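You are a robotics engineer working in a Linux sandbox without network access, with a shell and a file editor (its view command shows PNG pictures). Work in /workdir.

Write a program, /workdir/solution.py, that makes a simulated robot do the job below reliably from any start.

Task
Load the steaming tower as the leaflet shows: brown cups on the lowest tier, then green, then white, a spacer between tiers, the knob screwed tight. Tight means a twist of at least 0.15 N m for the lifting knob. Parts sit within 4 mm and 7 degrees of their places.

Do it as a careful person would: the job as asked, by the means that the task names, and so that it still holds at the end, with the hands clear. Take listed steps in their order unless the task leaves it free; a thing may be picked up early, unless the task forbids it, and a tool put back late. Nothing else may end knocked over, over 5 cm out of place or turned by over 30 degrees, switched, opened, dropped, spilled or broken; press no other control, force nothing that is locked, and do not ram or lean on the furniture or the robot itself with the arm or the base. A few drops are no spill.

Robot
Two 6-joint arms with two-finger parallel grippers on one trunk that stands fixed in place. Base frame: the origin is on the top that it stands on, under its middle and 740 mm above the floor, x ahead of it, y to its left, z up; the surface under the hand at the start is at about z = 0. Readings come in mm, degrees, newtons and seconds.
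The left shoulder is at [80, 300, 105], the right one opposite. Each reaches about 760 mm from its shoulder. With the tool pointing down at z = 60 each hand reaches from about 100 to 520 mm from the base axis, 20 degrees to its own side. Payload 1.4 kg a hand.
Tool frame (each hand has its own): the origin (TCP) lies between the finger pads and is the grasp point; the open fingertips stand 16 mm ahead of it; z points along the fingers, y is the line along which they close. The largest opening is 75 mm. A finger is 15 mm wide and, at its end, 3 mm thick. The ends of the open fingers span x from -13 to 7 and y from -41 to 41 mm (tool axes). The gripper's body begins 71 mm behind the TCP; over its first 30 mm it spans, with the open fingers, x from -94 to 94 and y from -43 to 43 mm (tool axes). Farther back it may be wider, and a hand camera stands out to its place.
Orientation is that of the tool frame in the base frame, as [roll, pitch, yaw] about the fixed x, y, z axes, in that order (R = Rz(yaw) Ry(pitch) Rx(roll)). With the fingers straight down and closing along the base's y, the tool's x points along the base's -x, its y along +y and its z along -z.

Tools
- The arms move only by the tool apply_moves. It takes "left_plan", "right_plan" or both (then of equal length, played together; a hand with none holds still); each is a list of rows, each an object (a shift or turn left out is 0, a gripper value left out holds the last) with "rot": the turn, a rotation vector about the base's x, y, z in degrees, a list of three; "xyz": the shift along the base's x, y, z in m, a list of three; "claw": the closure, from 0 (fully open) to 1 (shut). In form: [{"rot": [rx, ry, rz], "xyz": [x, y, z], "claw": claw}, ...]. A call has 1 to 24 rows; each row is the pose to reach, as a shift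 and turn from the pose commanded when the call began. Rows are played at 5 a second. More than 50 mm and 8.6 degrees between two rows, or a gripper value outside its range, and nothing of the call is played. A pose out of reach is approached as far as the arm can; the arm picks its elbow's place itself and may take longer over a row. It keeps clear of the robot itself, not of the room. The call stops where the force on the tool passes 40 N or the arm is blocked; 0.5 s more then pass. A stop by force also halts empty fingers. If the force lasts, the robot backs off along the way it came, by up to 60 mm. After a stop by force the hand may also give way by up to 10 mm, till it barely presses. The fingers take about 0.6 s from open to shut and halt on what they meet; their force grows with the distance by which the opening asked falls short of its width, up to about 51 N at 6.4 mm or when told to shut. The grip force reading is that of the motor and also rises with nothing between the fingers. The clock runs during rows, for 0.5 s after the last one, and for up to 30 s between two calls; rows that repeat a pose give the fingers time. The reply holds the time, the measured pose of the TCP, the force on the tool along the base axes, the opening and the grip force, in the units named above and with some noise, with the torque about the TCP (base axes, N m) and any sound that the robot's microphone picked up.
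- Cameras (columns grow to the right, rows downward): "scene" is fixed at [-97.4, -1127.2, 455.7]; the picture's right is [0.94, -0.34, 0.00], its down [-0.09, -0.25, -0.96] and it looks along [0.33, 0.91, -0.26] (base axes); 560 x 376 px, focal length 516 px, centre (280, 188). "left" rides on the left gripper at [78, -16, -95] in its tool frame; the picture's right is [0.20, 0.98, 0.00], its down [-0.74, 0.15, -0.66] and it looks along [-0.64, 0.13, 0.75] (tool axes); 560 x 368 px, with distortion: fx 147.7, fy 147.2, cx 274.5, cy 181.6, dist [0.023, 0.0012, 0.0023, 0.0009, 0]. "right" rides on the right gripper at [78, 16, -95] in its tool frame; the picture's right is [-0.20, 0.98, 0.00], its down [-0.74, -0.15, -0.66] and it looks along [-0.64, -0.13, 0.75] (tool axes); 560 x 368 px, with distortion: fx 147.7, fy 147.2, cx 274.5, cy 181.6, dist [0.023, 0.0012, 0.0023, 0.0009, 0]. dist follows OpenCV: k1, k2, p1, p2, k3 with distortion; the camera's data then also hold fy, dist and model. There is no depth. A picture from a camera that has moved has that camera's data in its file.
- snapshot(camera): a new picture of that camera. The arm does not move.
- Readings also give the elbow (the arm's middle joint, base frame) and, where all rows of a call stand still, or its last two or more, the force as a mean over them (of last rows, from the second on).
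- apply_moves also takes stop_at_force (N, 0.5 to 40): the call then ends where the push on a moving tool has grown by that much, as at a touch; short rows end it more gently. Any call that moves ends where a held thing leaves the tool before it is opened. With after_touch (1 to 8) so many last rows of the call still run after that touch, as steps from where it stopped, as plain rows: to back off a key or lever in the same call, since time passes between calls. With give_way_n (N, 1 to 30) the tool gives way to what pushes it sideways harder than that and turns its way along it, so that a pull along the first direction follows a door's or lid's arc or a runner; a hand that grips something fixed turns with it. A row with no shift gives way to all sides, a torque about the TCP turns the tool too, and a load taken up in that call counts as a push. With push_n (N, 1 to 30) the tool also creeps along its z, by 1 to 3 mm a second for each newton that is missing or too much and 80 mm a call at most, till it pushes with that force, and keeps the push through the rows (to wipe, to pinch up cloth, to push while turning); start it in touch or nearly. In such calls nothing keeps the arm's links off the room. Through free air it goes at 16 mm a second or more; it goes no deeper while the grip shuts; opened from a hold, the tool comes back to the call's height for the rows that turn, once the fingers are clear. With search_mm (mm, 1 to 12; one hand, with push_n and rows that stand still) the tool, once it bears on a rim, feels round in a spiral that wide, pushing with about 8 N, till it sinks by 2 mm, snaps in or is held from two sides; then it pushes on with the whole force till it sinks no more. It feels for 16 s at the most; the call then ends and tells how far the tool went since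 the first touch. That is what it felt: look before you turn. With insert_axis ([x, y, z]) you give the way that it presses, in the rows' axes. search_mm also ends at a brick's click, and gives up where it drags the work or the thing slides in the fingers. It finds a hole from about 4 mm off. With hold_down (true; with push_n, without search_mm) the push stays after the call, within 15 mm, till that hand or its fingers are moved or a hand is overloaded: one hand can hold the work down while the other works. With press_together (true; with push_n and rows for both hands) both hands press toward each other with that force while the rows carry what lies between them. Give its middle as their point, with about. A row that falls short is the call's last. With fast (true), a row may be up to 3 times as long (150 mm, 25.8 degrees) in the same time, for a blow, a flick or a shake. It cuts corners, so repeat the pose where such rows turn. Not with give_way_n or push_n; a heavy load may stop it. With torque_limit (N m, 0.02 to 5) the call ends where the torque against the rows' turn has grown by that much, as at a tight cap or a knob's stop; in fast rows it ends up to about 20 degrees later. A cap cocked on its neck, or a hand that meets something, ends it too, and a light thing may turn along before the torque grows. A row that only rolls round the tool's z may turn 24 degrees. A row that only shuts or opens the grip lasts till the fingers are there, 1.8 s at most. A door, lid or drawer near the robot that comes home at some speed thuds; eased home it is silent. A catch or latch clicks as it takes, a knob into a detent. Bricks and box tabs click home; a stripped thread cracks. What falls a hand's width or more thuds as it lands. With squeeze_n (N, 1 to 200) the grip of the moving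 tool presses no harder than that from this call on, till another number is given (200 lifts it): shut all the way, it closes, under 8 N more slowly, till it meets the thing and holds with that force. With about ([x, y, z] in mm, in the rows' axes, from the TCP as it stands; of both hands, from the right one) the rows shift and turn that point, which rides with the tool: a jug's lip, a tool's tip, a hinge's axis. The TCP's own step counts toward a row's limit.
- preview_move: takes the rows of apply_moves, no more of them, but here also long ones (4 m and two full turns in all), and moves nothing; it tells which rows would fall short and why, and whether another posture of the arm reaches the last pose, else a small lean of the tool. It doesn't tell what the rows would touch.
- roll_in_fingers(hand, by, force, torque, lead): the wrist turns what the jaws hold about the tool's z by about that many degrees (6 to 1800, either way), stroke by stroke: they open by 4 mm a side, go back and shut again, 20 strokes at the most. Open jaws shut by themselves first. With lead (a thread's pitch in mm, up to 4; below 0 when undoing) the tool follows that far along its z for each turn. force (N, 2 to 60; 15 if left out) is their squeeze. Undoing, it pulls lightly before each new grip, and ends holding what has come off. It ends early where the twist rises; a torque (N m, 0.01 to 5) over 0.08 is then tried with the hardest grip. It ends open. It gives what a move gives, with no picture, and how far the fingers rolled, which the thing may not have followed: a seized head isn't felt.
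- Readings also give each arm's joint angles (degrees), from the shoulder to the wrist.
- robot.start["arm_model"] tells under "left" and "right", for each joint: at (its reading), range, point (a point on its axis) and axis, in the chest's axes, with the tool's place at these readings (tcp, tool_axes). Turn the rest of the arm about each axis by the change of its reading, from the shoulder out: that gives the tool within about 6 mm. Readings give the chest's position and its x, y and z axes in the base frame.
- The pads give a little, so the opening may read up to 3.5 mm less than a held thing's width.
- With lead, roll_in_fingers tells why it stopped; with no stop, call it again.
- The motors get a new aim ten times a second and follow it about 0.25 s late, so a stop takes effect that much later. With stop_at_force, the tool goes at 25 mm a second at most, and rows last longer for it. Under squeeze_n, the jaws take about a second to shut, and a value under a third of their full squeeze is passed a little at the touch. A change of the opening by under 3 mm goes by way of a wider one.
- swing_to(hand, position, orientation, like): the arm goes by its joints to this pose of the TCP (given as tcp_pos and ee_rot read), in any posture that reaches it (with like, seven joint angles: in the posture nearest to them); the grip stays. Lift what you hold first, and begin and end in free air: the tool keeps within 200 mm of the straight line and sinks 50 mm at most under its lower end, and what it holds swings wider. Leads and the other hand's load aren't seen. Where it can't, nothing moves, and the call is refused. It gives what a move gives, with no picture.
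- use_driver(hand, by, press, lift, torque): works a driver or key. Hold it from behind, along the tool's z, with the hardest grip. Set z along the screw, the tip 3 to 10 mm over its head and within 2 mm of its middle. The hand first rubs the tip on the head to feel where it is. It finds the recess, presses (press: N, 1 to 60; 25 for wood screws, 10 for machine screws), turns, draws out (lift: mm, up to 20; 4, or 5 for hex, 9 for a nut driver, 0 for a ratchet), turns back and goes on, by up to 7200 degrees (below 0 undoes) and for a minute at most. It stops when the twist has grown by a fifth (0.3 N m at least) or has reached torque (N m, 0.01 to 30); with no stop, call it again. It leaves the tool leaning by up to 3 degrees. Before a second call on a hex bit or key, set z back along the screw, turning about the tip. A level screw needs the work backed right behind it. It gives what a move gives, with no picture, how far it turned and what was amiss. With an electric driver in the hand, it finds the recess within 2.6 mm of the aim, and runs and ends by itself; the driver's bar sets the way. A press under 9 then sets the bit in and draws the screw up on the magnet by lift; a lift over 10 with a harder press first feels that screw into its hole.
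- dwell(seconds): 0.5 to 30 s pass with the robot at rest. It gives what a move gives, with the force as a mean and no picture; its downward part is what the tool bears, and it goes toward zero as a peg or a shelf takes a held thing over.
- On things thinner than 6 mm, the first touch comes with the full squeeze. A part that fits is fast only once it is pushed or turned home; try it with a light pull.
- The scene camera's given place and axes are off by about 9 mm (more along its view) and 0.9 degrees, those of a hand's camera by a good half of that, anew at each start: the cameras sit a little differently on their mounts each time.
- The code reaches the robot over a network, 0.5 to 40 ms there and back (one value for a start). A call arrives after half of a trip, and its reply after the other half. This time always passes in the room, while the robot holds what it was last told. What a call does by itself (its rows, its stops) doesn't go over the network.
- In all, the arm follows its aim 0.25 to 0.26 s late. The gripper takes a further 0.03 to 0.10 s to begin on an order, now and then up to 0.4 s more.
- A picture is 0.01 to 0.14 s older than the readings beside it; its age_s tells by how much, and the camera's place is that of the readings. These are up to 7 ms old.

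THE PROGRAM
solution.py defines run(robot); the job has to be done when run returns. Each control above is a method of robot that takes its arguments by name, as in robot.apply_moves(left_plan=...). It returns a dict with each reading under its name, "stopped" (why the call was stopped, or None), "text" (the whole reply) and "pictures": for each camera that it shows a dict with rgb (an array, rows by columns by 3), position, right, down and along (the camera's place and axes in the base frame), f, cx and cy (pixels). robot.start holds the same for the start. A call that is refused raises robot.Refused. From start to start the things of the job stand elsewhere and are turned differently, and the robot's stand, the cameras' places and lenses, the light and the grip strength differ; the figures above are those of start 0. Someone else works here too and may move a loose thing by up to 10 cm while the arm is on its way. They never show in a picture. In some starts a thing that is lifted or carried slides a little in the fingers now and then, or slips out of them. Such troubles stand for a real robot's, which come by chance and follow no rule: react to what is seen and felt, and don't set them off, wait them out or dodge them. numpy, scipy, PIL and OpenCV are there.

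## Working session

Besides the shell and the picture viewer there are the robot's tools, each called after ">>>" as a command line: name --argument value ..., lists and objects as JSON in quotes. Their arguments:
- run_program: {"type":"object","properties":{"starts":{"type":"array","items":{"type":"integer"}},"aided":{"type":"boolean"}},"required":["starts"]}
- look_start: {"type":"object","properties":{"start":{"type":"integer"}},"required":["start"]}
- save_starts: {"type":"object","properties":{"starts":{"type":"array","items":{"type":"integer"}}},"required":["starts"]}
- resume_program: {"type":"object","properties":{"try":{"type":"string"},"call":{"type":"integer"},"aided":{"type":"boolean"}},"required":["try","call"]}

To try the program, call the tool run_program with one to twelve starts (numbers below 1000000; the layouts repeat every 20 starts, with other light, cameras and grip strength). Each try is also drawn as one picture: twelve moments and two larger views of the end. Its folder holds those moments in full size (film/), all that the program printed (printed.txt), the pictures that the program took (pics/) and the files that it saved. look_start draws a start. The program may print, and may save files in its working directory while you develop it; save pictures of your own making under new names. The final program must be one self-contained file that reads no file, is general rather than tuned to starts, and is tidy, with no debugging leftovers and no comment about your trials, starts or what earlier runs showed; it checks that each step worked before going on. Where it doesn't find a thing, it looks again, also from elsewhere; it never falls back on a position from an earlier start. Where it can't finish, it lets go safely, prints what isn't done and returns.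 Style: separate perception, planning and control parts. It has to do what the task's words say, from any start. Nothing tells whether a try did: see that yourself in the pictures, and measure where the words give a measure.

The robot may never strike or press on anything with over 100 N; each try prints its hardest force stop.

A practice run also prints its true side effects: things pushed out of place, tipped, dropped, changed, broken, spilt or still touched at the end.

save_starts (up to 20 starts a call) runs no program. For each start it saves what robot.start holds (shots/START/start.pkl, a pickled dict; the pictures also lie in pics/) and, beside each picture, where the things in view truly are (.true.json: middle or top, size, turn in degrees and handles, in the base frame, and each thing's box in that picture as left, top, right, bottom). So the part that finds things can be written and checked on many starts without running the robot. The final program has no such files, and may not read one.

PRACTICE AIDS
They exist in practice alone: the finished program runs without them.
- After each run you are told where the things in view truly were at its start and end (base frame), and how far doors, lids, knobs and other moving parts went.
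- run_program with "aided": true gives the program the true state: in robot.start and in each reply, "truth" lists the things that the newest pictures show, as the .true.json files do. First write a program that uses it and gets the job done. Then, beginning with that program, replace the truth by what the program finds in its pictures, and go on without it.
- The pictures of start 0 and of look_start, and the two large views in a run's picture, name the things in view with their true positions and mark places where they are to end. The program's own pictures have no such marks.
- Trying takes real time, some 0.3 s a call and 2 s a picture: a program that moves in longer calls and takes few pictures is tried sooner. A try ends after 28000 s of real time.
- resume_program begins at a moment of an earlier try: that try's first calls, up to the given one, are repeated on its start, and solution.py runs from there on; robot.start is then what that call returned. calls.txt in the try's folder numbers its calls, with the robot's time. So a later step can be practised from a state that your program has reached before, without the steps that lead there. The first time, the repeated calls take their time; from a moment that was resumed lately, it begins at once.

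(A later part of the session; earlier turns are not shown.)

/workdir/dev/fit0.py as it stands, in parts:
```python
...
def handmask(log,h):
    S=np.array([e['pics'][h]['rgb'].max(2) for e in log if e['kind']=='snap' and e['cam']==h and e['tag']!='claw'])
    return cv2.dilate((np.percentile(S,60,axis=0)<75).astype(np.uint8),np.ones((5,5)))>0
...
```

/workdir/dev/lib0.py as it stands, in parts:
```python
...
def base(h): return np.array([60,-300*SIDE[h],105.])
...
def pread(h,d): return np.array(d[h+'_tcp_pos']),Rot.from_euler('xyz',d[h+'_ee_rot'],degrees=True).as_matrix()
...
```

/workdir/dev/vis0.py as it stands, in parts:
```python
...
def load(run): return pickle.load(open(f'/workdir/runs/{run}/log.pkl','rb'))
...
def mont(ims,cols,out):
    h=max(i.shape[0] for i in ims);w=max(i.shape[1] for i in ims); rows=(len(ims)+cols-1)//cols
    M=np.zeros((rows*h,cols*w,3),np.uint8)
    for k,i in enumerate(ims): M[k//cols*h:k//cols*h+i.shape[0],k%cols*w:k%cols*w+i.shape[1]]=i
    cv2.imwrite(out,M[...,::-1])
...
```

```bash
cd /workdir/src; cat > 10_head.py <<'E'
"""Loads the steaming tower: cups, spacers and tiers in the leaflet's order, then the knob.

Lengths are in mm, angles in radians, poses are 4 x 4 matrices in the base frame.
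The file has five parts: models, perception, planning, control and the job itself.
"""
import itertools
from dataclasses import dataclass, field

import cv2
import numpy as np
from scipy import ndimage
from scipy.optimize import least_squares
from scipy.spatial.transform import Rotation

# ======================================================================================
# Models: geometry, the parts, the arms
# ======================================================================================

DEG = np.pi / 180
QUARTER = np.pi / 2
X, Y, Z = range(3)


def turn(axis, angle):
    """The pose (or array of poses) turned about a coordinate axis."""
    angle = np.asarray(angle, float)
    pose = np.zeros(angle.shape + (4, 4))
    i, j = (axis + 1) % 3, (axis + 2) % 3
    pose[..., axis, axis] = pose[..., 3, 3] = 1
    pose[..., i, i] = pose[..., j, j] = np.cos(angle)
    pose[..., j, i] = np.sin(angle)
    pose[..., i, j] = -pose[..., j, i]
    return pose


def shift(x=0.0, y=0.0, z=0.0):
    pose = np.eye(4)
    pose[:3, 3] = x, y, z
    return pose


def inverse(pose):
    return np.linalg.inv(pose)


def carry(pose, points):
    return points @ pose[:3, :3].T + pose[:3, 3]


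def twist(step):
    """The pose made of a shift and a rotation vector."""
    pose = shift(*step[:3])
    pose[:3, :3] = Rotation.from_rotvec(step[3:]).as_matrix()
    return pose


def gap(a, b):
    """The shift and rotation vector that lead from pose a to pose b, in a's axes."""
    between = inverse(a) @ b
    spin = Rotation.from_matrix(between[..., :3, :3]).as_rotvec()
    return np.concatenate([between[..., :3, 3], spin], axis=-1)


def norm(vectors):
    return np.linalg.norm(vectors, axis=-1)


def wrap(angle, period=2 * np.pi):
    return (angle + period / 2) % period - period / 2


def yaw_of(pose):
    return np.arctan2(pose[1, 0], pose[0, 0])


def lean_of(pose):
    return np.arccos(np.clip(pose[2, 2], -1, 1))


def upright(xy, z=0.0, yaw=0.0):
    return shift(xy[0], xy[1], z) @ turn(Z, yaw)


def compass(count, start=0.0):
    """Level unit vectors, evenly spread."""
    angles = start + np.arange(count) * 2 * np.pi / count
    return np.c_[np.cos(angles), np.sin(angles), np.zeros(count)]


# A part's frame lies on its axis, in the face that the camera measures: the rim of a cup
# or spacer, the top of the knob, the upper side of a disc. FACE is its height over the foot.
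CUPS = ("brown cup", "green cup", "white cup")
FACE = {**dict.fromkeys(CUPS, 26.0), "spacer": 26.0, "knob": 28.0, "tier": 2.0, "base": 17.0}
RADIUS = {**dict.fromkeys(CUPS, 26.0), "spacer": 10.0, "knob": 15.0, "tier": 82.0, "base": 82.0}
DISCS = ("tier", "base")
HOLES = 50 * compass(4)
HOLE_RADIUS = 22.0
VENTS = np.vstack([radius * compass(4, QUARTER / 2 + aside)
                   for radius, aside in ((30, 0), (46, 0), (60, 0), (72, 0.11), (72, -0.11))])

SIDE = {"left": -1, "right": 1}
UPPER_ARM, FOREARM, WRIST, TOOL = (0, 0, 264), (-60, 0, 245), (0, 0, 74.03), (44, 0, 166.27)
SHOULDER_OFFSET = 20.0
JOINT_LOW = np.array([-140, -88, 2, -88, -88, -118]) * DEG
JOINT_HIGH = np.array([140, 118, 175, 88, 88, 118]) * DEG
MOUNT = {"left": twist([78, -16, -95, -0.5995, -0.4896, 1.3038]),
         "right": twist([78, 16, -95, -0.5135, -0.6330, 1.6895])}


def shoulder(hand):
    return np.array([60.0, -300.0 * SIDE[hand], 105.0])


def chain(joints):
    """Tool pose(s) relative to the arm's first joint."""
    q = np.moveaxis(np.asarray(joints), -1, 0)
    return (turn(Z, q[0]) @ shift(SHOULDER_OFFSET) @ turn(Y, q[1]) @ shift(*UPPER_ARM)
            @ turn(Y, q[2]) @ shift(*FOREARM) @ turn(Y, q[3]) @ shift(*WRIST)
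            @ turn(X, q[4]) @ turn(Z, q[5]) @ shift(*TOOL))


def forward(hand, joints):
    """Tool pose(s) as the motors reckon them."""
    return shift(*shoulder(hand)) @ chain(joints)


def backward(hand, pose):
    """Joint angles for tool pose(s) as the motors reckon them; NaN beyond the arm's length."""
    wrist = (pose @ shift(*-np.array(TOOL)))[..., :3, 3] - shoulder(hand)
    swing = np.arctan2(wrist[..., 1], wrist[..., 0])
    rest = turn(Z, -swing) @ pose
    pitch = np.arctan2(rest[..., 0, 2], rest[..., 2, 2]) % (2 * np.pi)
    out = norm(wrist[..., :2]) - SHOULDER_OFFSET - WRIST[2] * np.sin(pitch)
    up = wrist[..., 2] - WRIST[2] * np.cos(pitch)
    upper, fore = norm(UPPER_ARM), norm(FOREARM)
    cosine = (out ** 2 + up ** 2 - upper ** 2 - fore ** 2) / (2 * upper * fore)
    bend = np.arccos(np.where(abs(cosine) < 0.995, cosine, np.nan))
    lift = np.arctan2(out, up) - np.arctan2(fore * np.sin(bend), upper + fore * cosine)
    elbow = bend + np.arctan2(-FOREARM[0], FOREARM[2])
    return np.stack([swing, lift, elbow, pitch - lift - elbow, -np.arcsin(rest[..., 1, 2]),
                     np.arctan2(rest[..., 1, 0], rest[..., 1, 1])], axis=-1)


def within_limits(joints, margin=0.0):
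    return ((joints > JOINT_LOW + margin) & (joints < JOINT_HIGH - margin)).all(axis=-1)

E
cat > 20_view.py <<'E'

# ======================================================================================
# Perception: pictures
# ======================================================================================

# Colours as (log red/green, log blue/green), in a picture balanced on the table top.
TABLE, WHITE = (-0.2, -0.07), (0.0, 0.0)
YELLOW, ORANGE, LIME = (0.12, -0.76), (0.56, -0.57), (-0.18, -0.32)


def tint(rgb):
    logs = np.log(np.maximum(rgb[..., :3], 0) + 0.03)
    return logs[..., ::2] - logs[..., 1:2]


def likeness(tints, colour, spread):
    away = (tints - np.float32(colour)) / np.float32(spread)
    return np.exp(-0.5 * (away[..., 0] ** 2 + away[..., 1] ** 2))


def greyness(tints):
    """0 on the table, 1 on anything grey or warmer."""
    return np.clip(1 + (0.65 * tints[..., 0] + 0.35 * tints[..., 1]) / 0.155, 0, 1)


def brightness(rgb):
    return rgb[..., :3] @ np.float32([0.45, 0.35, 0.2])


def table_colour(rgb):
    """The mean colour of the table top: the commonest greenish one in the picture."""
    small = cv2.resize(rgb, None, fx=0.25, fy=0.25, interpolation=cv2.INTER_AREA)
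    small = small.reshape(-1, 3).astype(np.float32)
    tints = tint(small / 140)
    weight = likeness(tints, TABLE, 0.06) * (small[:, 1] > 60)
    for spread in (0.04, 0.02, 0.02, 0.02):
        weight = likeness(tints, np.average(tints, 0, weight + 1e-9), spread) * (small[:, 1] > 60)
    return np.average(small, 0, weight + 1e-9)


def grid(half, step):
    """Points of a level square; columns run along x, rows along y."""
    line = np.arange(-round(half / step), round(half / step) + 1, dtype=np.float32) * step
    x, y = np.meshgrid(line, line)
    return np.dstack([x, y, np.zeros_like(x)])


def ring_mean(image, step, inner, outer):
    radius = norm(grid(outer, step))
    kernel = ((radius >= inner) & (radius <= outer)).astype(np.float32)
    return cv2.filter2D(image.astype(np.float32), -1, kernel / kernel.sum(),
                        borderType=cv2.BORDER_CONSTANT)


def peaks(score, least, apart):
    """Row and column of the local maxima, best first."""
    tops = np.argwhere((score > least) & (score >= cv2.dilate(score, np.ones((apart, apart)))))
    return sorted(map(tuple, tops), key=lambda at: -score[at])


class Lens:
    def __init__(self, picture):
        self.focal = np.array([picture["f"], picture.get("fy", picture["f"])])
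        self.centre = np.array([picture["cx"], picture["cy"]]) - 0.5
        self.distortion = picture.get("dist", np.zeros(5))

    def pixels(self, points):
        """Column and row of points in the camera's frame; those behind it land far outside."""
        depth = np.maximum(points[..., 2], 1e-3)
        x, y = np.clip(points[..., 0] / depth, -9, 9), np.clip(points[..., 1] / depth, -9, 9)
        k1, k2, p1, p2, k3 = self.distortion
        r = x * x + y * y
        gain = 1 + r * (k1 + r * (k2 + r * k3))
        bent = np.stack([x * gain + 2 * p1 * x * y + p2 * (r + 2 * x * x),
                         y * gain + p1 * (r + 2 * y * y) + 2 * p2 * x * y], axis=-1)
        return bent * self.focal + self.centre


class View:
    """A hand camera's picture, balanced on the table, with the pose that it was taken from."""

    def __init__(self, rgb, lens, table, camera, hidden):
        balance = np.exp([TABLE[0], 0, TABLE[1]]) / table
        self.image = np.dstack([rgb * balance.astype(np.float32), ~hidden]).astype(np.float32)
        self.lens, self.camera = lens, camera

    def pixels(self, frame, points):
        return self.lens.pixels(carry(inverse(self.camera) @ frame, points))

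    def eye(self, frame):
        return (inverse(frame) @ self.camera)[:3, 3]

    def sample(self, frame, points, method=cv2.INTER_LINEAR):
        """Colours at a 2-D array of points of a frame, and which of them can be seen."""
        values = cv2.remap(self.image, self.pixels(frame, points).astype(np.float32), None, method)
        return values[..., :3], values[..., 3] > 0.99

    def pixel_size(self, frame, points, ways):
        """How far an edge across each way must move to move by one pixel."""
        here = self.pixels(frame, points)
        out = self.pixels(frame, points + ways) - here
        along = self.pixels(frame, points + np.cross([0, 0, 1], ways)) - here
        return norm(along) / (abs(out[:, 0] * along[:, 1] - out[:, 1] * along[:, 0]) + 1e-9) + 1e-3


@dataclass
class Sighting:
    kind: str
    pose: np.ndarray
    information: np.ndarray     # inverse covariance of a twist of that pose
    share: float                # how much of the part's outline or pattern was found


def adjust(view, frame, points, ways, offsets, slack, blur=0.0):
    """Moves a frame so that points of its plane appear shifted by offsets along their ways.

    slack bounds the six parts of the twist, blur a common bias of the offsets in pixels.
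    Gives the new frame, its information matrix and which points agree with it."""
    ray = points - view.eye(frame)
    pull = ways - np.outer((ray * ways).sum(1) / ray[:, 2], [0, 0, 1])
    size = view.pixel_size(frame, points, ways)
    noise = 0.25 * size + 0.05
    system = np.c_[pull, np.cross(points, pull), size] / noise[:, None]
    wanted = offsets / noise
    prior = np.diag(1 / (np.r_[slack, blur] + 1e-6) ** 2)
    weight = np.ones(len(points))
    for scale in (12, 8, 5, 3, 2, 2, 2):
        normal = system.T @ (system * weight[:, None])
        step = np.linalg.solve(normal + prior, system.T @ (weight * wanted))
        miss = system @ step - wanted
        weight = 1 / (1 + (miss / scale) ** 2) ** 2
    information = normal[:6, :6] - np.outer(normal[:6, 6], normal[6, :6]) / (normal + prior)[6, 6]
    return frame @ twist(step[:6]), information, abs(miss) < 2.5


def radial_edges(view, frame, points, ways, reach, mix):
    """Offsets along ways to the steepest fall of a colour mix, and where there is one."""
    steps = np.linspace(-reach - 1, reach + 1, 41)
    rgb, seen = view.sample(frame, points[:, None] + steps[:, None] * ways[:, None], cv2.INTER_CUBIC)
    pitch = steps[1] - steps[0]
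    fall = -ndimage.gaussian_filter1d(rgb @ np.float32(mix), 0.4 / pitch, order=1, mode="nearest") / pitch
    rows, best = np.arange(len(points)), fall[:, 1:-1].argmax(1) + 1
    before, top, after = (fall[rows, best + k] for k in (-1, 0, 1))
    offsets = steps[best] + pitch * np.clip(0.5 * (before - after) / (before - 2 * top + after - 1e-9), -1, 1)
    clear = ndimage.minimum_filter1d(seen, int(2 / pitch) | 1)[rows, best]
    return offsets, clear & (abs(offsets) < reach) & (top * view.pixel_size(frame, points, ways) > 0.03)


def outline(eye, circles, ways, choose):
    """Outline of coaxial circles (radius, height) as seen on the plane through the origin."""
    radius, height = np.array(circles, float).T
    scale = eye[2] / (eye[2] - height)
    rims = (np.outer(1 - scale, eye * [1, 1, 0])[:, None] + (scale * radius)[:, None, None] * ways)
    return rims[choose((rims * ways).sum(2), axis=0), np.arange(len(ways))]


# For each round part: the circles that make its clearest outline, whether that is their
# overlap or their hull, and the colour mix that falls across it.
OUTLINES = {
    "brown cup": (((23.5, 0), (23.0, -3)), np.argmin, (0, 0.5, 0.5)),
    "green cup": (((23.5, 0), (23.0, -3)), np.argmin, (1, 0.5, -0.8)),
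    "white cup": (((26, -0.5), (25, -7), (22, -14), (17, -20)), np.argmax, (1.6, -0.8, 0)),
}
LOOSE = (40, 40, 40, 0.1, 0.1, 0.2)


def fit_round(view, kind, frame, slack=LOOSE, reaches=(5, 3, 2)):
    """Fits a round part's outline, beginning at a rough pose."""
    circles, choose, mix = OUTLINES[kind]
    ways = compass(48)
    for reach in reaches:
        points = outline(view.eye(frame), circles, ways, choose)
        offsets, found = radial_edges(view, frame, points, ways, reach, mix)
        if found.sum() < 16:
            return None
        frame, information, agree = adjust(view, frame, points[found], ways[found], offsets[found], slack, 0.4)
    return Sighting(kind, frame, information / 3, agree.sum() / len(ways))


def find_cups(view, frame, half):
    """Cups whose rims lie near the plane of a frame, within a square around its origin."""
    step, points = 3.0, grid(half, 3.0)
    rgb, seen = view.sample(frame, points)
    tints, lit = tint(rgb), seen & (rgb.max(2) > 0.5)
    white = likeness(tints, WHITE, 0.09) * lit
    patterns = ((likeness(tints, YELLOW, (0.14, 0.25)) * lit, white),
                (white, likeness(tints, LIME, (0.08, 0.13)) * lit),
                (likeness(tints, ORANGE, 0.18) * lit, white))
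    cups = []
    for kind, (topping, filling) in zip(CUPS, patterns):
        score = ring_mean(topping, step, 0, 11) * ring_mean(filling, step, 16, 22)
        for at in peaks(score, 0.22, 13)[:8]:
            cup = fit_round(view, kind, frame @ shift(*points[at]))
            if cup and cup.share > 0.65:
                cups.append(cup)
    return cups


def fit_disc(view, kind, frame, reaches=(6, 4, 2, 1.5), slack=LOOSE):
    """Fits the pattern of steam vents, beginning at a rough pose."""
    step = 0.5
    for reach in reaches:
        window = grid(reach + 5, step)
        side, rim = len(window), 10
        rgb, seen = view.sample(frame, (VENTS[:, None, None] + window).reshape(-1, side, 3))
        light = np.log(brightness(rgb) + 0.06).reshape(-1, side, side)
        xx, yy, xy = (ndimage.gaussian_filter(light, (0, 3.2, 3.2), order, mode="nearest")
                      for order in ((0, 0, 2), (0, 2, 0), (0, 1, 1)))
        hollow = (xx + yy) / 2 - np.hypot((xx - yy) / 2, xy)
        clear = ndimage.minimum_filter(seen.reshape(light.shape), (1, 13, 13))
        points, offsets = [], []
        for k, vent in enumerate(VENTS):
            inner = hollow[k, rim:-rim, rim:-rim]
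            row, column = np.add(np.unravel_index(inner.argmax(), inner.shape), rim)
            inside = rim < min(row, column) and max(row, column) < side - rim - 1
            if inside and inner.max() > 0.002 and clear[k, row, column]:
                near = np.s_[row - 3:row + 4, column - 3:column + 4]
                weight = (xx + yy)[k][near]
                weight = np.maximum(weight - 0.6 * weight.max(), 0)
                points.append(vent)
                offsets.append(np.tensordot(weight, window[near][..., :2]) / weight.sum())
        if len(points) < 6:
            return None
        ways = np.tile(np.eye(3)[:2], (len(points), 1))
        frame, information, agree = adjust(view, frame, np.repeat(points, 2, 0), ways, np.ravel(offsets), slack)
    return Sighting(kind, frame, information, agree.reshape(-1, 2).all(1).sum() / len(VENTS))


def disc_template(step, yaw, scale):
    points = grid(100, step) / scale
    template = np.select([norm(points) < RADIUS["tier"], norm(points) < RADIUS["tier"] + 10], [1, -1])
    for hole in carry(turn(Z, yaw), HOLES):
        template[norm(points - hole) < HOLE_RADIUS] = -1
    return (template / abs(template).sum()).astype(np.float32)


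def find_discs(view, frame, half, scales=(0.92, 1.0, 1.08)):
    """Empty discs near the plane of a frame, within a square around its origin."""
    step, points = 4.0, grid(half, 4.0)
    rgb, seen = view.sample(frame, points)
    metal = (np.clip(4 * greyness(tint(rgb)) - 2, -1, 1) * seen).astype(np.float32)
    shapes = list(itertools.product(np.arange(9) * QUARTER / 9, scales))
    scores = np.array([cv2.filter2D(metal, -1, disc_template(step, *shape), borderType=cv2.BORDER_CONSTANT)
                       for shape in shapes])
    discs, eye = [], view.eye(frame)
    for at in peaks(scores.max(0), 0.42, 31)[:4]:
        yaw, scale = shapes[scores[:, at[0], at[1]].argmax()]
        disc = fit_disc(view, "tier", frame @ shift(*(eye + (points[at] - eye) / scale)) @ turn(Z, yaw))
        if disc and disc.share >= 0.45:
            discs.append(disc)
    return discs

E
cd /workdir/dev; cat > build.py <<'E'
import glob,sys
def text(): return ''.join(open(f).read() for f in sorted(glob.glob('/workdir/src/*.py'))).rstrip()+'\n'
if __name__=='__main__':
    open('/workdir/dev/sol.py','w').write(text())
    if len(sys.argv)>1: open('/workdir/solution.py','w').write(text())
E
python build.py; cat > t1.py <<'E'
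from sol import *
import vis0,lib0,fit0,time,pickle
np.set_printoptions(precision=2,suppress=True,linewidth=200)
RUNS=['006_start%d'%s for s in (20,22,24,26,27,28,31,34,36,38)]
out={}
for run in RUNS:
    log=vis0.load(run); t0=time.time(); out[run]=[]
    for h in SIDE:
        m=fit0.handmask(log,h); S=[e for e in log if e['kind']=='snap' and e['cam']==h]
        tb=np.median([table_colour(e['pics'][h]['rgb']) for e in S],0); s=''
        for e in S:
            p=e['pics'][h]; T=np.eye(4); T[:3,3],T[:3,:3]=lib0.pread(h,e['read']); C=np.eye(4); C[:3,3],C[:3,:3]=e['cmd'][h]
            v=View(p['rgb'],Lens(p),tb,T@MOUNT[h],m); c=v.camera[:3,3]+v.camera[:3,2]*120
            cups=find_cups(v,upright(c,26),380); d=find_discs(v,upright(c,8),420)
            s+=' %d/%d'%(len(cups),len(d))
            out[run].append(dict(h=h,q=backward(h,T),qc=backward(h,C),cam=v.camera,S=cups+d,truth=e['truth'],tag=e['tag']))
        print(run,h,s)
    print(time.time()-t0)
pickle.dump(out,open('t1.pkl','wb'))
E
python t1.py
```

```text
006_start20 left  0/2 0/3 1/1 6/1 7/2 5/1 0/1 0/0 0/1 0/2 6/2 3/2 0/2 0/1 1/2 0/1
006_start20 right  4/0 6/0 9/0 6/1 6/1 8/2 5/0 2/0 3/0 9/0 8/2 8/1 6/0 2/0 6/0 3/0 6/0 2/0 4/0 2/0
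4.490992069244385
006_start22 left  0/1 0/0 0/1 1/2 5/2 2/2 0/1 0/0 0/0 0/1 3/1 0/2 0/2 0/0 0/1 0/0
006_start22 right  8/0 8/1 6/2 0/2 0/2 4/2 7/0 6/0 10/0 10/2 4/3 8/2 8/1 8/0 5/0 1/0 4/0 2/0 3/0 0/0
4.216862201690674
006_start24 left  0/1 0/1 0/1 2/2 5/2 5/2 0/0 0/0 0/1 0/2 8/1 2/2 0/2 0/1 2/1 1/1 0/1 0/0
006_start24 right  4/0 9/0 9/1 2/2 0/2 6/2 6/0 3/0 7/0 9/1 4/3 10/1 9/1 5/0 4/0 3/0 5/1 4/0 4/1 4/1
4.383604288101196
006_start26 left  0/1 0/2 4/2 10/1 11/0 7/0 1/1 0/0 0/2 2/3 10/1 8/2 3/2 0/2
006_start26 right  1/0 3/0 8/0 9/0 8/1 9/0 4/0 0/0 0/0 8/0 10/2 9/1 6/0 0/0 7/0 2/0 4/0 4/0
3.470696449279785
006_start27 left  0/1 0/1 0/2 1/3 2/2 0/2 0/1 0/0 0/0 0/2 2/3 0/2 0/2 0/0 2/1 0/1 0/2 0/1
006_start27 right  6/1 9/0 6/1 0/3 0/3 6/3 7/0 6/0 11/0 9/1 3/3 7/2 10/2 7/0 6/0 1/0 8/0 5/0 6/1 3/0
4.277270317077637
006_start28 left  0/1 0/2 4/2 11/1 10/0 7/1 1/1 0/1 0/2 2/3 8/1 8/2 2/3 0/2 0/3 0/1
006_start28 right  1/0 4/0 8/0 9/0 9/1 9/2 5/0 0/0 0/0 8/0 8/2 8/1 7/0 0/0 2/1 7/1 4/1 5/0 4/0
3.8860628604888916
006_start31 left  0/1 0/1 0/1 2/1 7/2 5/2 0/1 0/0 0/1 0/2 7/2 1/2 0/2 0/0 2/1 1/1
006_start31 right  6/0 10/0 9/0 3/2 2/3 6/2 6/0 2/0 5/0 9/0 7/2 9/1 9/1 3/0 6/0 3/0 5/1 3/0 6/0 4/0
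3.958740711212158
006_start34 left  0/1 0/2 3/1 7/1 8/1 5/2 1/1 0/0 0/1 1/2 7/2 4/2 1/3 0/1 0/2 2/1 1/1
006_start34 right  3/0 7/0 8/0 6/1 7/1 7/2 5/0 2/0 3/0 9/0 8/2 9/0 6/0 0/0 2/1 0/0 1/0 6/1 1/0
4.062370538711548
006_start36 left  0/1 0/1 0/2 3/1 5/2 4/2 0/1 0/0 0/1 0/2 7/2 2/2 0/2 0/0 2/1 3/0 0/2
006_start36 right  2/0 8/0 9/0 1/1 1/2 5/2 6/0 3/0 8/0 9/0 5/2 11/1 10/1 3/0 5/0 4/0 5/0 5/0 7/1 2/1
4.111545562744141
006_start38 left  0/2 0/1 0/1 1/2 5/2 3/2 0/1 0/0 0/1 0/2 6/3 2/2 0/2 0/0 2/1 0/0 1/1 0/1
006_start38 right  3/0 10/0 10/1 2/1 2/2 6/2 6/0 3/0 8/0 9/0 4/2 9/1 10/1 5/0 6/0 2/0 5/1 3/0 6/2 2/1
4.2903289794921875
```

```bash
cd /workdir/src; cat > 15_model.py <<'E'

def gravity_torques(joints):
    """Rough load of the arm's own weight on each joint, in N m."""
    pitch = np.cumsum(np.moveaxis(joints, -1, 0)[1:4], axis=0)
    hand = 1.3 * np.sin(pitch[2])
    fore = hand + 4.4 * np.sin(pitch[1] - 0.24)
    upper = fore + 7.8 * np.sin(pitch[0])
    return np.stack([0 * hand, upper, fore, hand, 0 * hand, 0 * hand], axis=-1)


class ArmModel:
    """Where an arm's tool and camera truly are, given its joint readings.

    The errors are each joint's offset, its play and its give under load, then a twist of the
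    arm's stand and a twist of the camera on its mount."""

    SPREAD = np.r_[np.r_[[2.0] * 6, [0.15] * 6, [0.2] * 6] * DEG,
                   [3, 3, 3, DEG, DEG, DEG], [4, 4, 4, 0.5 * DEG, 0.5 * DEG, 0.5 * DEG]]

    def __init__(self, hand):
        self.hand = hand
        self.errors = np.zeros(len(self.SPREAD))
        self.expected = self.errors.copy()
        self.certainty = np.diag(self.SPREAD ** -2.0)

    def tool(self, joints, lag=0.0, nudge=0.0):
        offset, play, give, stand, _ = np.split(self.errors + nudge, 5)
        true = joints + offset + play * np.tanh(lag / (0.3 * DEG)) + give * gravity_torques(joints)
        return shift(*shoulder(self.hand)) @ twist(stand) @ chain(true)

    def mount(self, nudge=0.0):
        return MOUNT[self.hand] @ twist((self.errors + nudge)[-6:])

    def camera(self, joints, lag=0.0, nudge=0.0):
        return self.tool(joints, lag, nudge) @ self.mount(nudge)

    def joints(self, pose):
        """The joint readings at which the tool truly has the given pose(s)."""
        offset, _, give, stand, _ = np.split(self.errors, 5)
        foot = shift(*shoulder(self.hand))
        joints = backward(self.hand, foot @ inverse(foot @ twist(stand)) @ pose) - offset
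        return joints - give * gravity_torques(joints - give * gravity_torques(joints))

E
cat > 30_calib.py <<'E'

# ======================================================================================
# Perception: calibration and the map of the table
# ======================================================================================


@dataclass(eq=False)
class Shot:
    """A picture with the arm's readings; its sightings are kept in the camera's frame."""
    hand: str
    rgb: np.ndarray
    joints: np.ndarray
    lag: np.ndarray
    opening: float
    sightings: list = field(default_factory=list)


def adjoint(pose):
    """Takes a twist from the frame that a pose describes to the frame that it is given in."""
    turned = pose[:3, :3]
    return np.block([[turned, np.cross(pose[:3, 3], turned.T).T], [np.zeros((3, 3)), turned]])


def group(kinds, places, quality, radius):
    """For each sighting, the best sighting of its kind nearby."""
    leaders, leader_of = [], np.zeros(len(kinds), int)
    for k in np.argsort(quality)[::-1]:
        near = [j for j in leaders if kinds[j] == kinds[k] and norm(places[j] - places[k]) < radius[k]]
        leader_of[k] = min(near, key=lambda j: norm(places[j] - places[k]), default=k)
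        leaders += [] if near else [k]
    return leader_of


SHOT_SPREAD = np.array([0.5, 0.5, 0.5, 0.15 * DEG, 0.15 * DEG, 0.15 * DEG])


def bundle(models, shots, cup_radius, disc_radius, settled):
    """Fits both arm models so that all sightings agree on level parts that stand on the table.

    Sightings within the radii count as one part. Until the models have settled, each arm
    keeps its own cups, and a disc may be a tier or the base."""
    seen = [(n, sighting) for n, shot in enumerate(shots) for sighting in shot.sightings]
    joints, lags = (np.array([getattr(shot, name) for shot in shots]) for name in ("joints", "lag"))
    arm_of = [list(models).index(shot.hand) for shot in shots]

    def cameras(nudge=0.0):
        return np.array([m.camera(joints, lags, nudge) for m in models.values()])[arm_of, range(len(shots))]

    poses = cameras()[[n for n, _ in seen]] @ np.array([s.pose for _, s in seen])
    is_disc = np.array([s.kind in DISCS for _, s in seen])
    kinds = ["disc" if s.kind in DISCS else (s.kind, settled or arm_of[n]) for n, s in seen]
    leaders, part_of = np.unique(group(kinds, poses[:, :2, 3], [-norm(s.pose[:3, 3]) for _, s in seen],
                                       np.where(is_disc, disc_radius, cup_radius)), return_inverse=True)
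    parts = np.array([[*poses[k, :3, 3], yaw_of(poses[k])] for k in leaders])
    between = (FACE["tier"] + FACE["base"]) / 2
    disc_height = np.where(parts[:, 2] > between, FACE["base"], FACE["tier"]) if settled else between
    heights = np.where(is_disc[leaders], disc_height, FACE[CUPS[0]])
    firmness = np.where(is_disc[leaders] & (not settled), 8.0, np.where(is_disc[leaders], 0.2, 0.6)) ** -2.0

    count = len(ArmModel.SPREAD)
    first_shot = count * len(models)
    first_part = first_shot + 6 * len(shots)
    wobble = np.zeros((len(shots), 6))
    for tolerance in (400, 100, 30, 15):
        normal = np.diag(np.r_[np.zeros(first_shot), np.tile(SHOT_SPREAD ** -2.0, len(shots)),
                               np.outer(firmness, [0, 0, 1, 0]).ravel() + 1e-6])
        slope = np.r_[np.zeros(first_shot), (wobble / SHOT_SPREAD ** 2).ravel(),
                      np.outer(firmness * (parts[:, 2] - heights), [0, 0, 1, 0]).ravel()]
        for k, model in enumerate(models.values()):
            own = np.s_[k * count:(k + 1) * count]
            normal[own, own] = model.certainty
            slope[own] = model.certainty @ (model.errors - model.expected)
        camera = cameras()
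        effect = np.stack([gap(camera, cameras(1e-5 * unit)) / 1e-5 for unit in np.eye(count)], axis=-1)
        for (n, sighting), p in zip(seen, part_of):
            pose = camera[n] @ twist(wobble[n]) @ sighting.pose
            spin = wrap(parts[p, 3] - yaw_of(pose), QUARTER) * (sighting.kind in DISCS)
            miss = gap(upright(parts[p], parts[p, 2], yaw_of(pose) + spin), pose)
            by_camera = adjoint(inverse(sighting.pose))
            by_part = np.zeros((6, 4))
            by_part[:3, :3], by_part[5, 3] = -pose[:3, :3].T, -(sighting.kind in DISCS)
            jacobian = np.c_[by_camera @ effect[n], by_camera, by_part]
            weight = sighting.information / (1 + miss @ sighting.information @ miss / tolerance)
            columns = np.r_[count * arm_of[n] + np.arange(count), first_shot + 6 * n + np.arange(6),
                            first_part + 4 * p + np.arange(4)]
            normal[np.ix_(columns, columns)] += jacobian.T @ weight @ jacobian
            slope[columns] += jacobian.T @ weight @ miss
        step = -np.linalg.solve(normal, slope)
        for model, change in zip(models.values(), step[:first_shot].reshape(-1, count)):
            model.errors += change
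        wobble += step[first_shot:first_part].reshape(-1, 6)
        parts += step[first_part:].reshape(-1, 4)
    return wobble, parts, part_of


def calibrate(models, shots):
    for cup_radius, disc_radius, settled in ((0, 0, False), (30, 70, False), (25, 25, False), (15, 12, True)):
        result = bundle(models, shots, cup_radius, disc_radius, settled)
    return result

E
cd /workdir/dev; python build.py; cat > t2.py <<'E'
from sol import *
import time,pickle
np.set_printoptions(precision=2,suppress=True,linewidth=220)
out=pickle.load(open('t1.pkl','rb')); U=np.r_[[1/DEG]*18,1,1,1,[1/DEG]*3,1,1,1,[1/DEG]*3]
res={};E=[];st={}
for run,V in out.items():
    t0=time.time()
    shots=[Shot(v['h'],None,v['q'],v['q']-v['qc'],75,[Sighting(s.kind,inverse(v['cam'])@s.pose,s.information,s.share) for s in v['S']]) for v in V]
    M={h:ArmModel(h) for h in SIDE}; w,parts,po=calibrate(M,shots)
    print(run,'%.1fs'%(time.time()-t0),len(parts),np.sort(np.bincount(po))[:8],w.std(0)*U[-6:])
    for h in SIDE: E.append(M[h].errors*U)
    k=0
    for n,sh in enumerate(shots):
        C=M[sh.hand].camera(sh.joints,sh.lag)@twist(w[n])
        for s in sh.sightings:
            P=C@s.pose; t=parts[po[k],:3]; d=norm(t-C[:3,3]); st.setdefault(s.kind,[]).append([d,norm(s.pose[:3,3])/d*100-100,t[2],lean_of(P)/DEG,s.share,(po==po[k]).sum()]); k+=1
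    res[run]=(M,shots,w,parts,po)
print(np.mean(E,0));print(np.std(E,0))
for k,v in st.items():
    v=np.array(v)
    for a,b in ((0,200),(200,320),(320,400),(400,900)):
        m=(v[:,0]>a)&(v[:,0]<b)&(v[:,5]>2); print(k,a,m.sum(),np.median(v[m],0)[1:5],v[m].std(0)[1:5])
pickle.dump(res,open('t2.pkl','wb'))
E
python t2.py
```

```text
006_start20 0.7s 28 [1 1 1 1 2 3 3 4] [0.35 0.22 0.36 0.08 0.09 0.13]
006_start22 0.6s 18 [1 1 3 5 5 7 8 8] [0.31 0.29 0.26 0.09 0.1  0.09]
006_start24 0.7s 18 [ 1  1  1  7  8  8  9 10] [0.28 0.2  0.18 0.07 0.07 0.09]
006_start26 0.7s 19 [1 1 2 3 5 8 9 9] [0.31 0.2  0.27 0.07 0.07 0.08]
006_start27 0.7s 19 [1 1 2 2 5 6 6 7] [0.25 0.3  0.2  0.08 0.08 0.06]
006_start28 0.7s 19 [1 1 5 6 6 7 8 9] [0.28 0.22 0.22 0.06 0.07 0.07]
006_start31 0.7s 18 [ 1  1  1  6  7  8  9 10] [0.27 0.22 0.22 0.08 0.09 0.08]
006_start34 0.7s 17 [ 2  2  5  7  8  8  9 10] [0.3  0.33 0.36 0.09 0.08 0.1 ]
006_start36 0.7s 20 [1 1 1 2 3 7 8 8] [0.27 0.25 0.2  0.07 0.08 0.07]
006_start38 0.7s 21 [1 1 1 1 1 1 6 7] [0.26 0.22 0.24 0.05 0.07 0.05]
[ 0.37  0.2  -0.12 -0.52 -0.12 -0.19  0.13  0.03  0.    0.01  0.11  0.04 -0.    0.04  0.08  0.16 -0.   -0.    0.03 -0.02 -0.5  -0.2  -0.79  0.09 -0.2   0.84  0.55 -0.    0.13  0.1 ]
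[4.15 0.35 0.35 1.88 1.21 2.26 0.04 0.04 0.03 0.04 0.03 0.04 0.   0.01 0.06 0.09 0.   0.   2.99 1.51 1.51 0.15 0.35 1.04 2.79 2.19 4.85 0.3  0.21 0.23]
tier 0 2 [ 0.2  17.92  0.72  0.55] [0.16 0.4  0.6  0.1 ]
tier 200 152 [-0.07 17.53  0.22  0.85] [0.16 8.05 0.26 0.17]
tier 320 121 [-0.07  2.03  0.2   0.85] [0.18 7.76 0.6  0.17]
tier 400 63 [-0.01  2.01  0.3   0.8 ] [0.31 5.6  1.18 0.18]
green cup 0 38 [ 0.16 25.67  1.2   0.97] [0.8  0.27 2.32 0.11]
green cup 200 122 [ 0.28 25.79  2.81  1.  ] [1.01 0.49 2.25 0.08]
green cup 320 117 [ 0.44 25.39  2.24  1.  ] [0.97 0.49 0.79 0.09]
green cup 400 146 [ 1.36 25.36  1.92  0.96] [1.36 0.5  1.05 0.08]
brown cup 0 64 [-0.14 25.82  1.09  1.  ] [1.   0.38 0.76 0.1 ]
brown cup 200 192 [-0.4  25.72  1.8   1.  ] [0.73 0.41 1.47 0.07]
brown cup 320 125 [ 0.   25.77  2.08  1.  ] [0.74 0.33 0.95 0.09]
brown cup 400 90 [ 1.05 25.61  1.89  1.  ] [1.22 0.29 1.25 0.08]
white cup 0 34 [-0.25 24.27  5.45  0.84] [1.92 0.9  3.36 0.1 ]
white cup 200 167 [-0.67 24.27  7.73  0.9 ] [1.7  1.12 4.1  0.1 ]
white cup 320 138 [-1.2  24.04  6.9   0.83] [1.32 0.97 2.68 0.08]
white cup 400 63 [-0.24 24.32  3.42  0.79] [1.37 0.85 3.09 0.07]
```

```bash
cd /workdir/dev; cat > dv.py <<'E'
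from sol import *
import pickle,vis0,lib0,fit0
from vis0 import mont
np.set_printoptions(precision=2,suppress=True,linewidth=220)
NAME={'bean cake cup':'brown cup','pandan cake cup':'green cup','shrimp cake cup':'white cup','tier spacer':'spacer','cup tier':'tier','tower base':'base','lifting knob':'knob'}
def views():
    out=pickle.load(open('t1.pkl','rb')); res=pickle.load(open('t2.pkl','rb'))
    for run,(M,shots,w,parts,po) in res.items():
        log=vis0.load(run); V=[];n=0;A=[];B=[]
        for h in SIDE:
            m=fit0.handmask(log,h); S=[e for e in log if e['kind']=='snap' and e['cam']==h]
            tb=np.median([table_colour(e['pics'][h]['rgb']) for e in S],0)
            for e in S:
                sh=shots[n]; p=e['pics'][h]; v=View(p['rgb'],Lens(p),tb,M[h].camera(sh.joints,sh.lag)@twist(w[n]),m); n+=1
                v.truth=[(NAME[t['name']],np.array(t['centre'][:2]),t['yaw']*DEG) for t in e['truth'] if t['name'] in NAME]; v.tag=e['tag']; v.h=h; v.rgb=p['rgb']; v.shot=sh; V.append(v)
                for s in sh.sightings:
                    if s.kind=='white cup': continue
                    x=(v.camera@s.pose)[:2,3]; t=min([t[1] for t in v.truth],key=lambda t:norm(t-x))
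                    if norm(t-x)<35: A.append(x);B.append(t)
        A=np.c_[A,np.zeros(len(A))];B=np.array(B)
        r=least_squares(lambda x:(carry(upright(x,0,x[2]),A)[:,:2]-B).ravel(),np.zeros(3),loss='soft_l1'); T=upright(r.x,0,r.x[2])
        for v in V: v.camera=T@v.camera
        yield run,M,V,(r.x,np.percentile(abs(r.fun),[50,90]))
def u8(a,g=150): return np.clip(a*g,0,255).astype(np.uint8)
E
cat > t3.py <<'E'
from dv import *
R=np.arange(0,40,0.1); acc={k:np.zeros((61,len(R),4)) for k in CUPS+('spacer','tier')}; W=compass(72)
for run,M,V,al in views():
    print(run,al)
    for v in V:
        for k,c,yaw in v.truth:
            if k not in acc or norm(c-v.camera[:2,3])>330 : continue
            f=upright(c,17 if k=='tier' else 26); e=v.eye(f); r0=min(RADIUS[k],26) if k!='tier' else 11
            rgb,ok=v.sample(f,W[:,None]*R[:,None]*(1 if k in CUPS else .6),cv2.INTER_CUBIC); ps=v.pixel_size(f,W*r0,W)
            t=(W@e-r0)/e[2]
            for i in range(len(W)):
                j=int(round(t[i]*20+30))
                if 0<=j<61 and ok[i].all(): acc[k][j]+=np.c_[rgb[i],ok[i]]/ps[i]**4
ims=[]
for k,a in acc.items():
    im=cv2.resize(u8(a[...,:3]/(a[...,3:]+1e-9)),(600,488),interpolation=cv2.INTER_NEAREST)
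    for r in range(0,40): 
        x=int(r*15/(1 if k in CUPS else .6)); im[(0 if r%5==0 else 236):(488 if r%5==0 else 252):2,x:x+1]=(255,0,0)
    im[4::80,::3]=(0,0,255); ims.append(im)
mont(ims,3,'../v/a.png'); pickle.dump(acc,open('t3.pkl','wb'))
E
python t3.py
```

```text
006_start20 (array([9.55, 1.89, 0.02]), array([ 1.49, 14.55]))
006_start22 (array([-4.52, -1.74,  0.05]), array([0.47, 2.36]))
006_start24 (array([-8.16, -0.34,  0.01]), array([0.59, 3.28]))
006_start26 (array([-8.38, -0.13,  0.  ]), array([0.85, 5.07]))
006_start27 (array([ 1.2 , -2.57,  0.01]), array([0.5 , 2.63]))
006_start28 (array([-5.21, -0.34, -0.  ]), array([0.57, 3.54]))
006_start31 (array([ 3.31, -1.09,  0.01]), array([0.54, 3.86]))
006_start34 (array([-2.66,  0.01,  0.02]), array([0.47, 4.48]))
006_start36 (array([-6.5 ,  2.63,  0.01]), array([0.63, 4.74]))
006_start38 (array([0.38, 0.94, 0.  ]), array([0.55, 2.62]))
```

View /workdir/v/a.png

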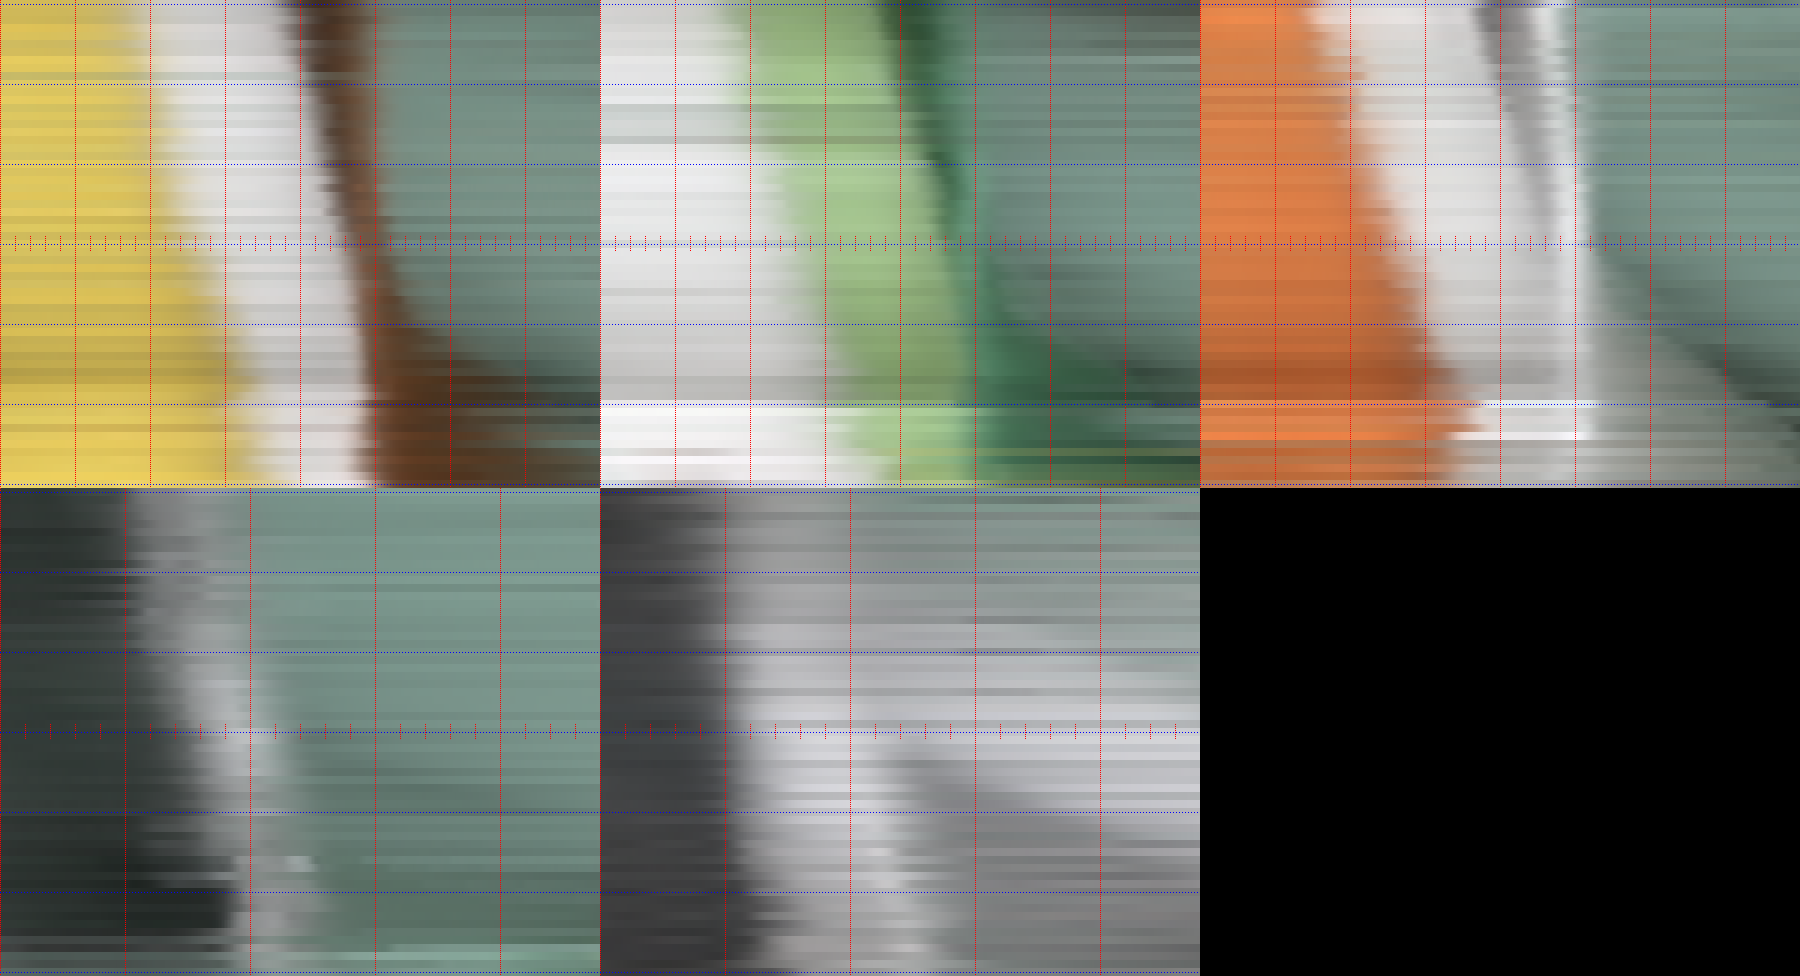

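```bash
cd /workdir/dev; cat > t4.py <<'E'
from dv import *
out=pickle.load(open('t1.pkl','rb')); res=pickle.load(open('t2.pkl','rb')); U=np.r_[[1/DEG]*18,1,1,1,[1/DEG]*3,1,1,1,[1/DEG]*3]
import scipy.linalg as sl
E=[]
for run,(M,shots,w,parts,po) in res.items():
  for h in SIDE:
    idx=[n for n,s in enumerate(shots) if s.hand==h]; m=M[h]; O=[]
    J=np.array([shots[n].joints for n in idx]); Lg=np.array([shots[n].lag for n in idx]); C=m.camera(J,Lg)
    for i,n in enumerate(idx):
        for s in shots[n].sightings:
            P=C[i]@s.pose; T=[t for t in out[run][n]['truth'] if t['name'] in NAME and NAME[t['name']] in (DISCS if s.kind=='tier' else (s.kind,))]
            if not T: continue
            t=min(T,key=lambda t:norm(P[:2,3]-t['centre'][:2]))
            if norm(P[:2,3]-t['centre'][:2])>40 or s.kind=='white cup': continue
            k=NAME[t['name']]; yaw=yaw_of(P)+(wrap(t['yaw']*DEG-yaw_of(P),QUARTER) if k in DISCS else 0)
            I=s.information.copy()
            if k in CUPS:
                ray=inverse(s.pose)[:3,3]; N=np.zeros((6,3)); N[:3,0]=ray*0.05; N[3,1]=N[4,2]=.3; I=I-I@N@np.linalg.solve(N.T@I@N+np.eye(3),N.T@I)
            ev,evec=np.linalg.eigh(I); O.append((i,k,tuple(t['centre'][:2]),yaw,s.pose,(evec*np.sqrt(np.maximum(ev,0))).T))
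    keys=sorted({o[2] for o in O}); ki=np.array([keys.index(o[2]) for o in O]); vi=np.array([o[0] for o in O]); K=['tier','base','brown cup','green cup']; kk=np.array([K.index(o[1]) for o in O])
    T0=np.array([upright(o[2],FACE[o[1]],o[3]) for o in O]); SP=np.array([o[4] for o in O]); L=np.array([o[5] for o in O]); a=30;b=a+3*len(keys);c=b+3
    def f(x):
        m.errors=x[:a]*m.SPREAD; W=np.array([twist(v*SHOT_SPREAD*.7) for v in x[c:].reshape(-1,6)]); P=(m.camera(J,Lg)@W)[vi]@SP
        d=x[a:b].reshape(-1,3)[ki]*.3; T=T0@turn(Z,d[:,2]*DEG); T[:,:2,3]+=d[:,:2]; T[:,2,3]+=np.r_[0,x[b:c]*3][kk]
        r=np.einsum('nij,nj->ni',L,gap(T,P)); r=r/(1+(r**2).sum(1,keepdims=True)/15)**.25
        return np.r_[x,r.ravel()]
    x=np.zeros(c+6*len(idx)); x[:a]=m.errors/m.SPREAD; r=least_squares(f,x,method='lm',max_nfev=2500); f(r.x); x=r.x
    w[idx]=x[c:].reshape(-1,6)*SHOT_SPREAD*.7; print(run,h,len(O),'chi %.2f'%(2*r.cost/len(O)),x[b:c]*3,w[idx].std(0)*U[-6:]); E.append(m.errors*U)
print(np.mean(E,0));print(np.std(E,0))
pickle.dump(res,open('t2.pkl','wb')); pickle.dump(res,open('t4.pkl','wb'))
E
time python t4.py; sed -i 's/for v in V: v.camera=T@v.camera/pass/; s/t2.pkl/t4.pkl/' dv.py; python t3.py >/dev/null
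```

```text
006_start20 left 45 chi 2.05 [ 0.78 -2.13 -2.61] [0.11 0.1  0.17 0.05 0.06 0.06]Traceback (most recent call last):
  File "/workdir/dev/t4.py", line 27, in <module>
    x=np.zeros(c+6*len(idx)); x[:a]=m.errors/m.SPREAD; r=least_squares(f,x,method='lm',max_nfev=2500); f(r.x); x=r.x
                                                         ~~~~~~~~~~~~~^^^^^^^^^^^^^^^^^^^^^^^^^^^^^^^
    return func(*args, **kwargs)
    vector_fun = VectorFunction(
        fun_wrapped,
    ...<6 lines>...
        workers=workers
    )
    self._update_fun()
    ~~~~~~~~~~~~~~~~^^
    self.f = self.fun_wrapped(xp_copy(self.x))
             ~~~~~~~~~~~~~~~~^^^^^^^^^^^^^^^^^
    return np.atleast_1d(self.fun(x))
                         ~~~~~~~~^^^
    return self.f(x, *self.args, **self.kwargs)
           ~~~~~~^^^^^^^^^^^^^^^^^^^^^^^^^^^^^^
  File "/workdir/dev/t4.py", line 23, in f
    m.errors=x[:a]*m.SPREAD; W=np.array([twist(v*SHOT_SPREAD*.7) for v in x[c:].reshape(-1,6)]); P=(m.camera(J,Lg)@W)[vi]@SP
                                                                                                   ~~~~~~~~~~~~~~~~~~^^^^
IndexError: arrays used as indices must be of integer (or boolean) type

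real	0m1.428s
user	0m1.554s
sys	0m0.051s
Traceback (most recent call last):
  File "/workdir/dev/t3.py", line 3, in <module>
    for run,M,V,al in views():
                      ~~~~~^^
  File "/workdir/dev/dv.py", line 7, in views
    out=pickle.load(open('t1.pkl','rb')); res=pickle.load(open('t4.pkl','rb'))
                                                          ~~~~^^^^^^^^^^^^^^^
FileNotFoundError: [Errno 2] No such file or directory: 't4.pkl'
```

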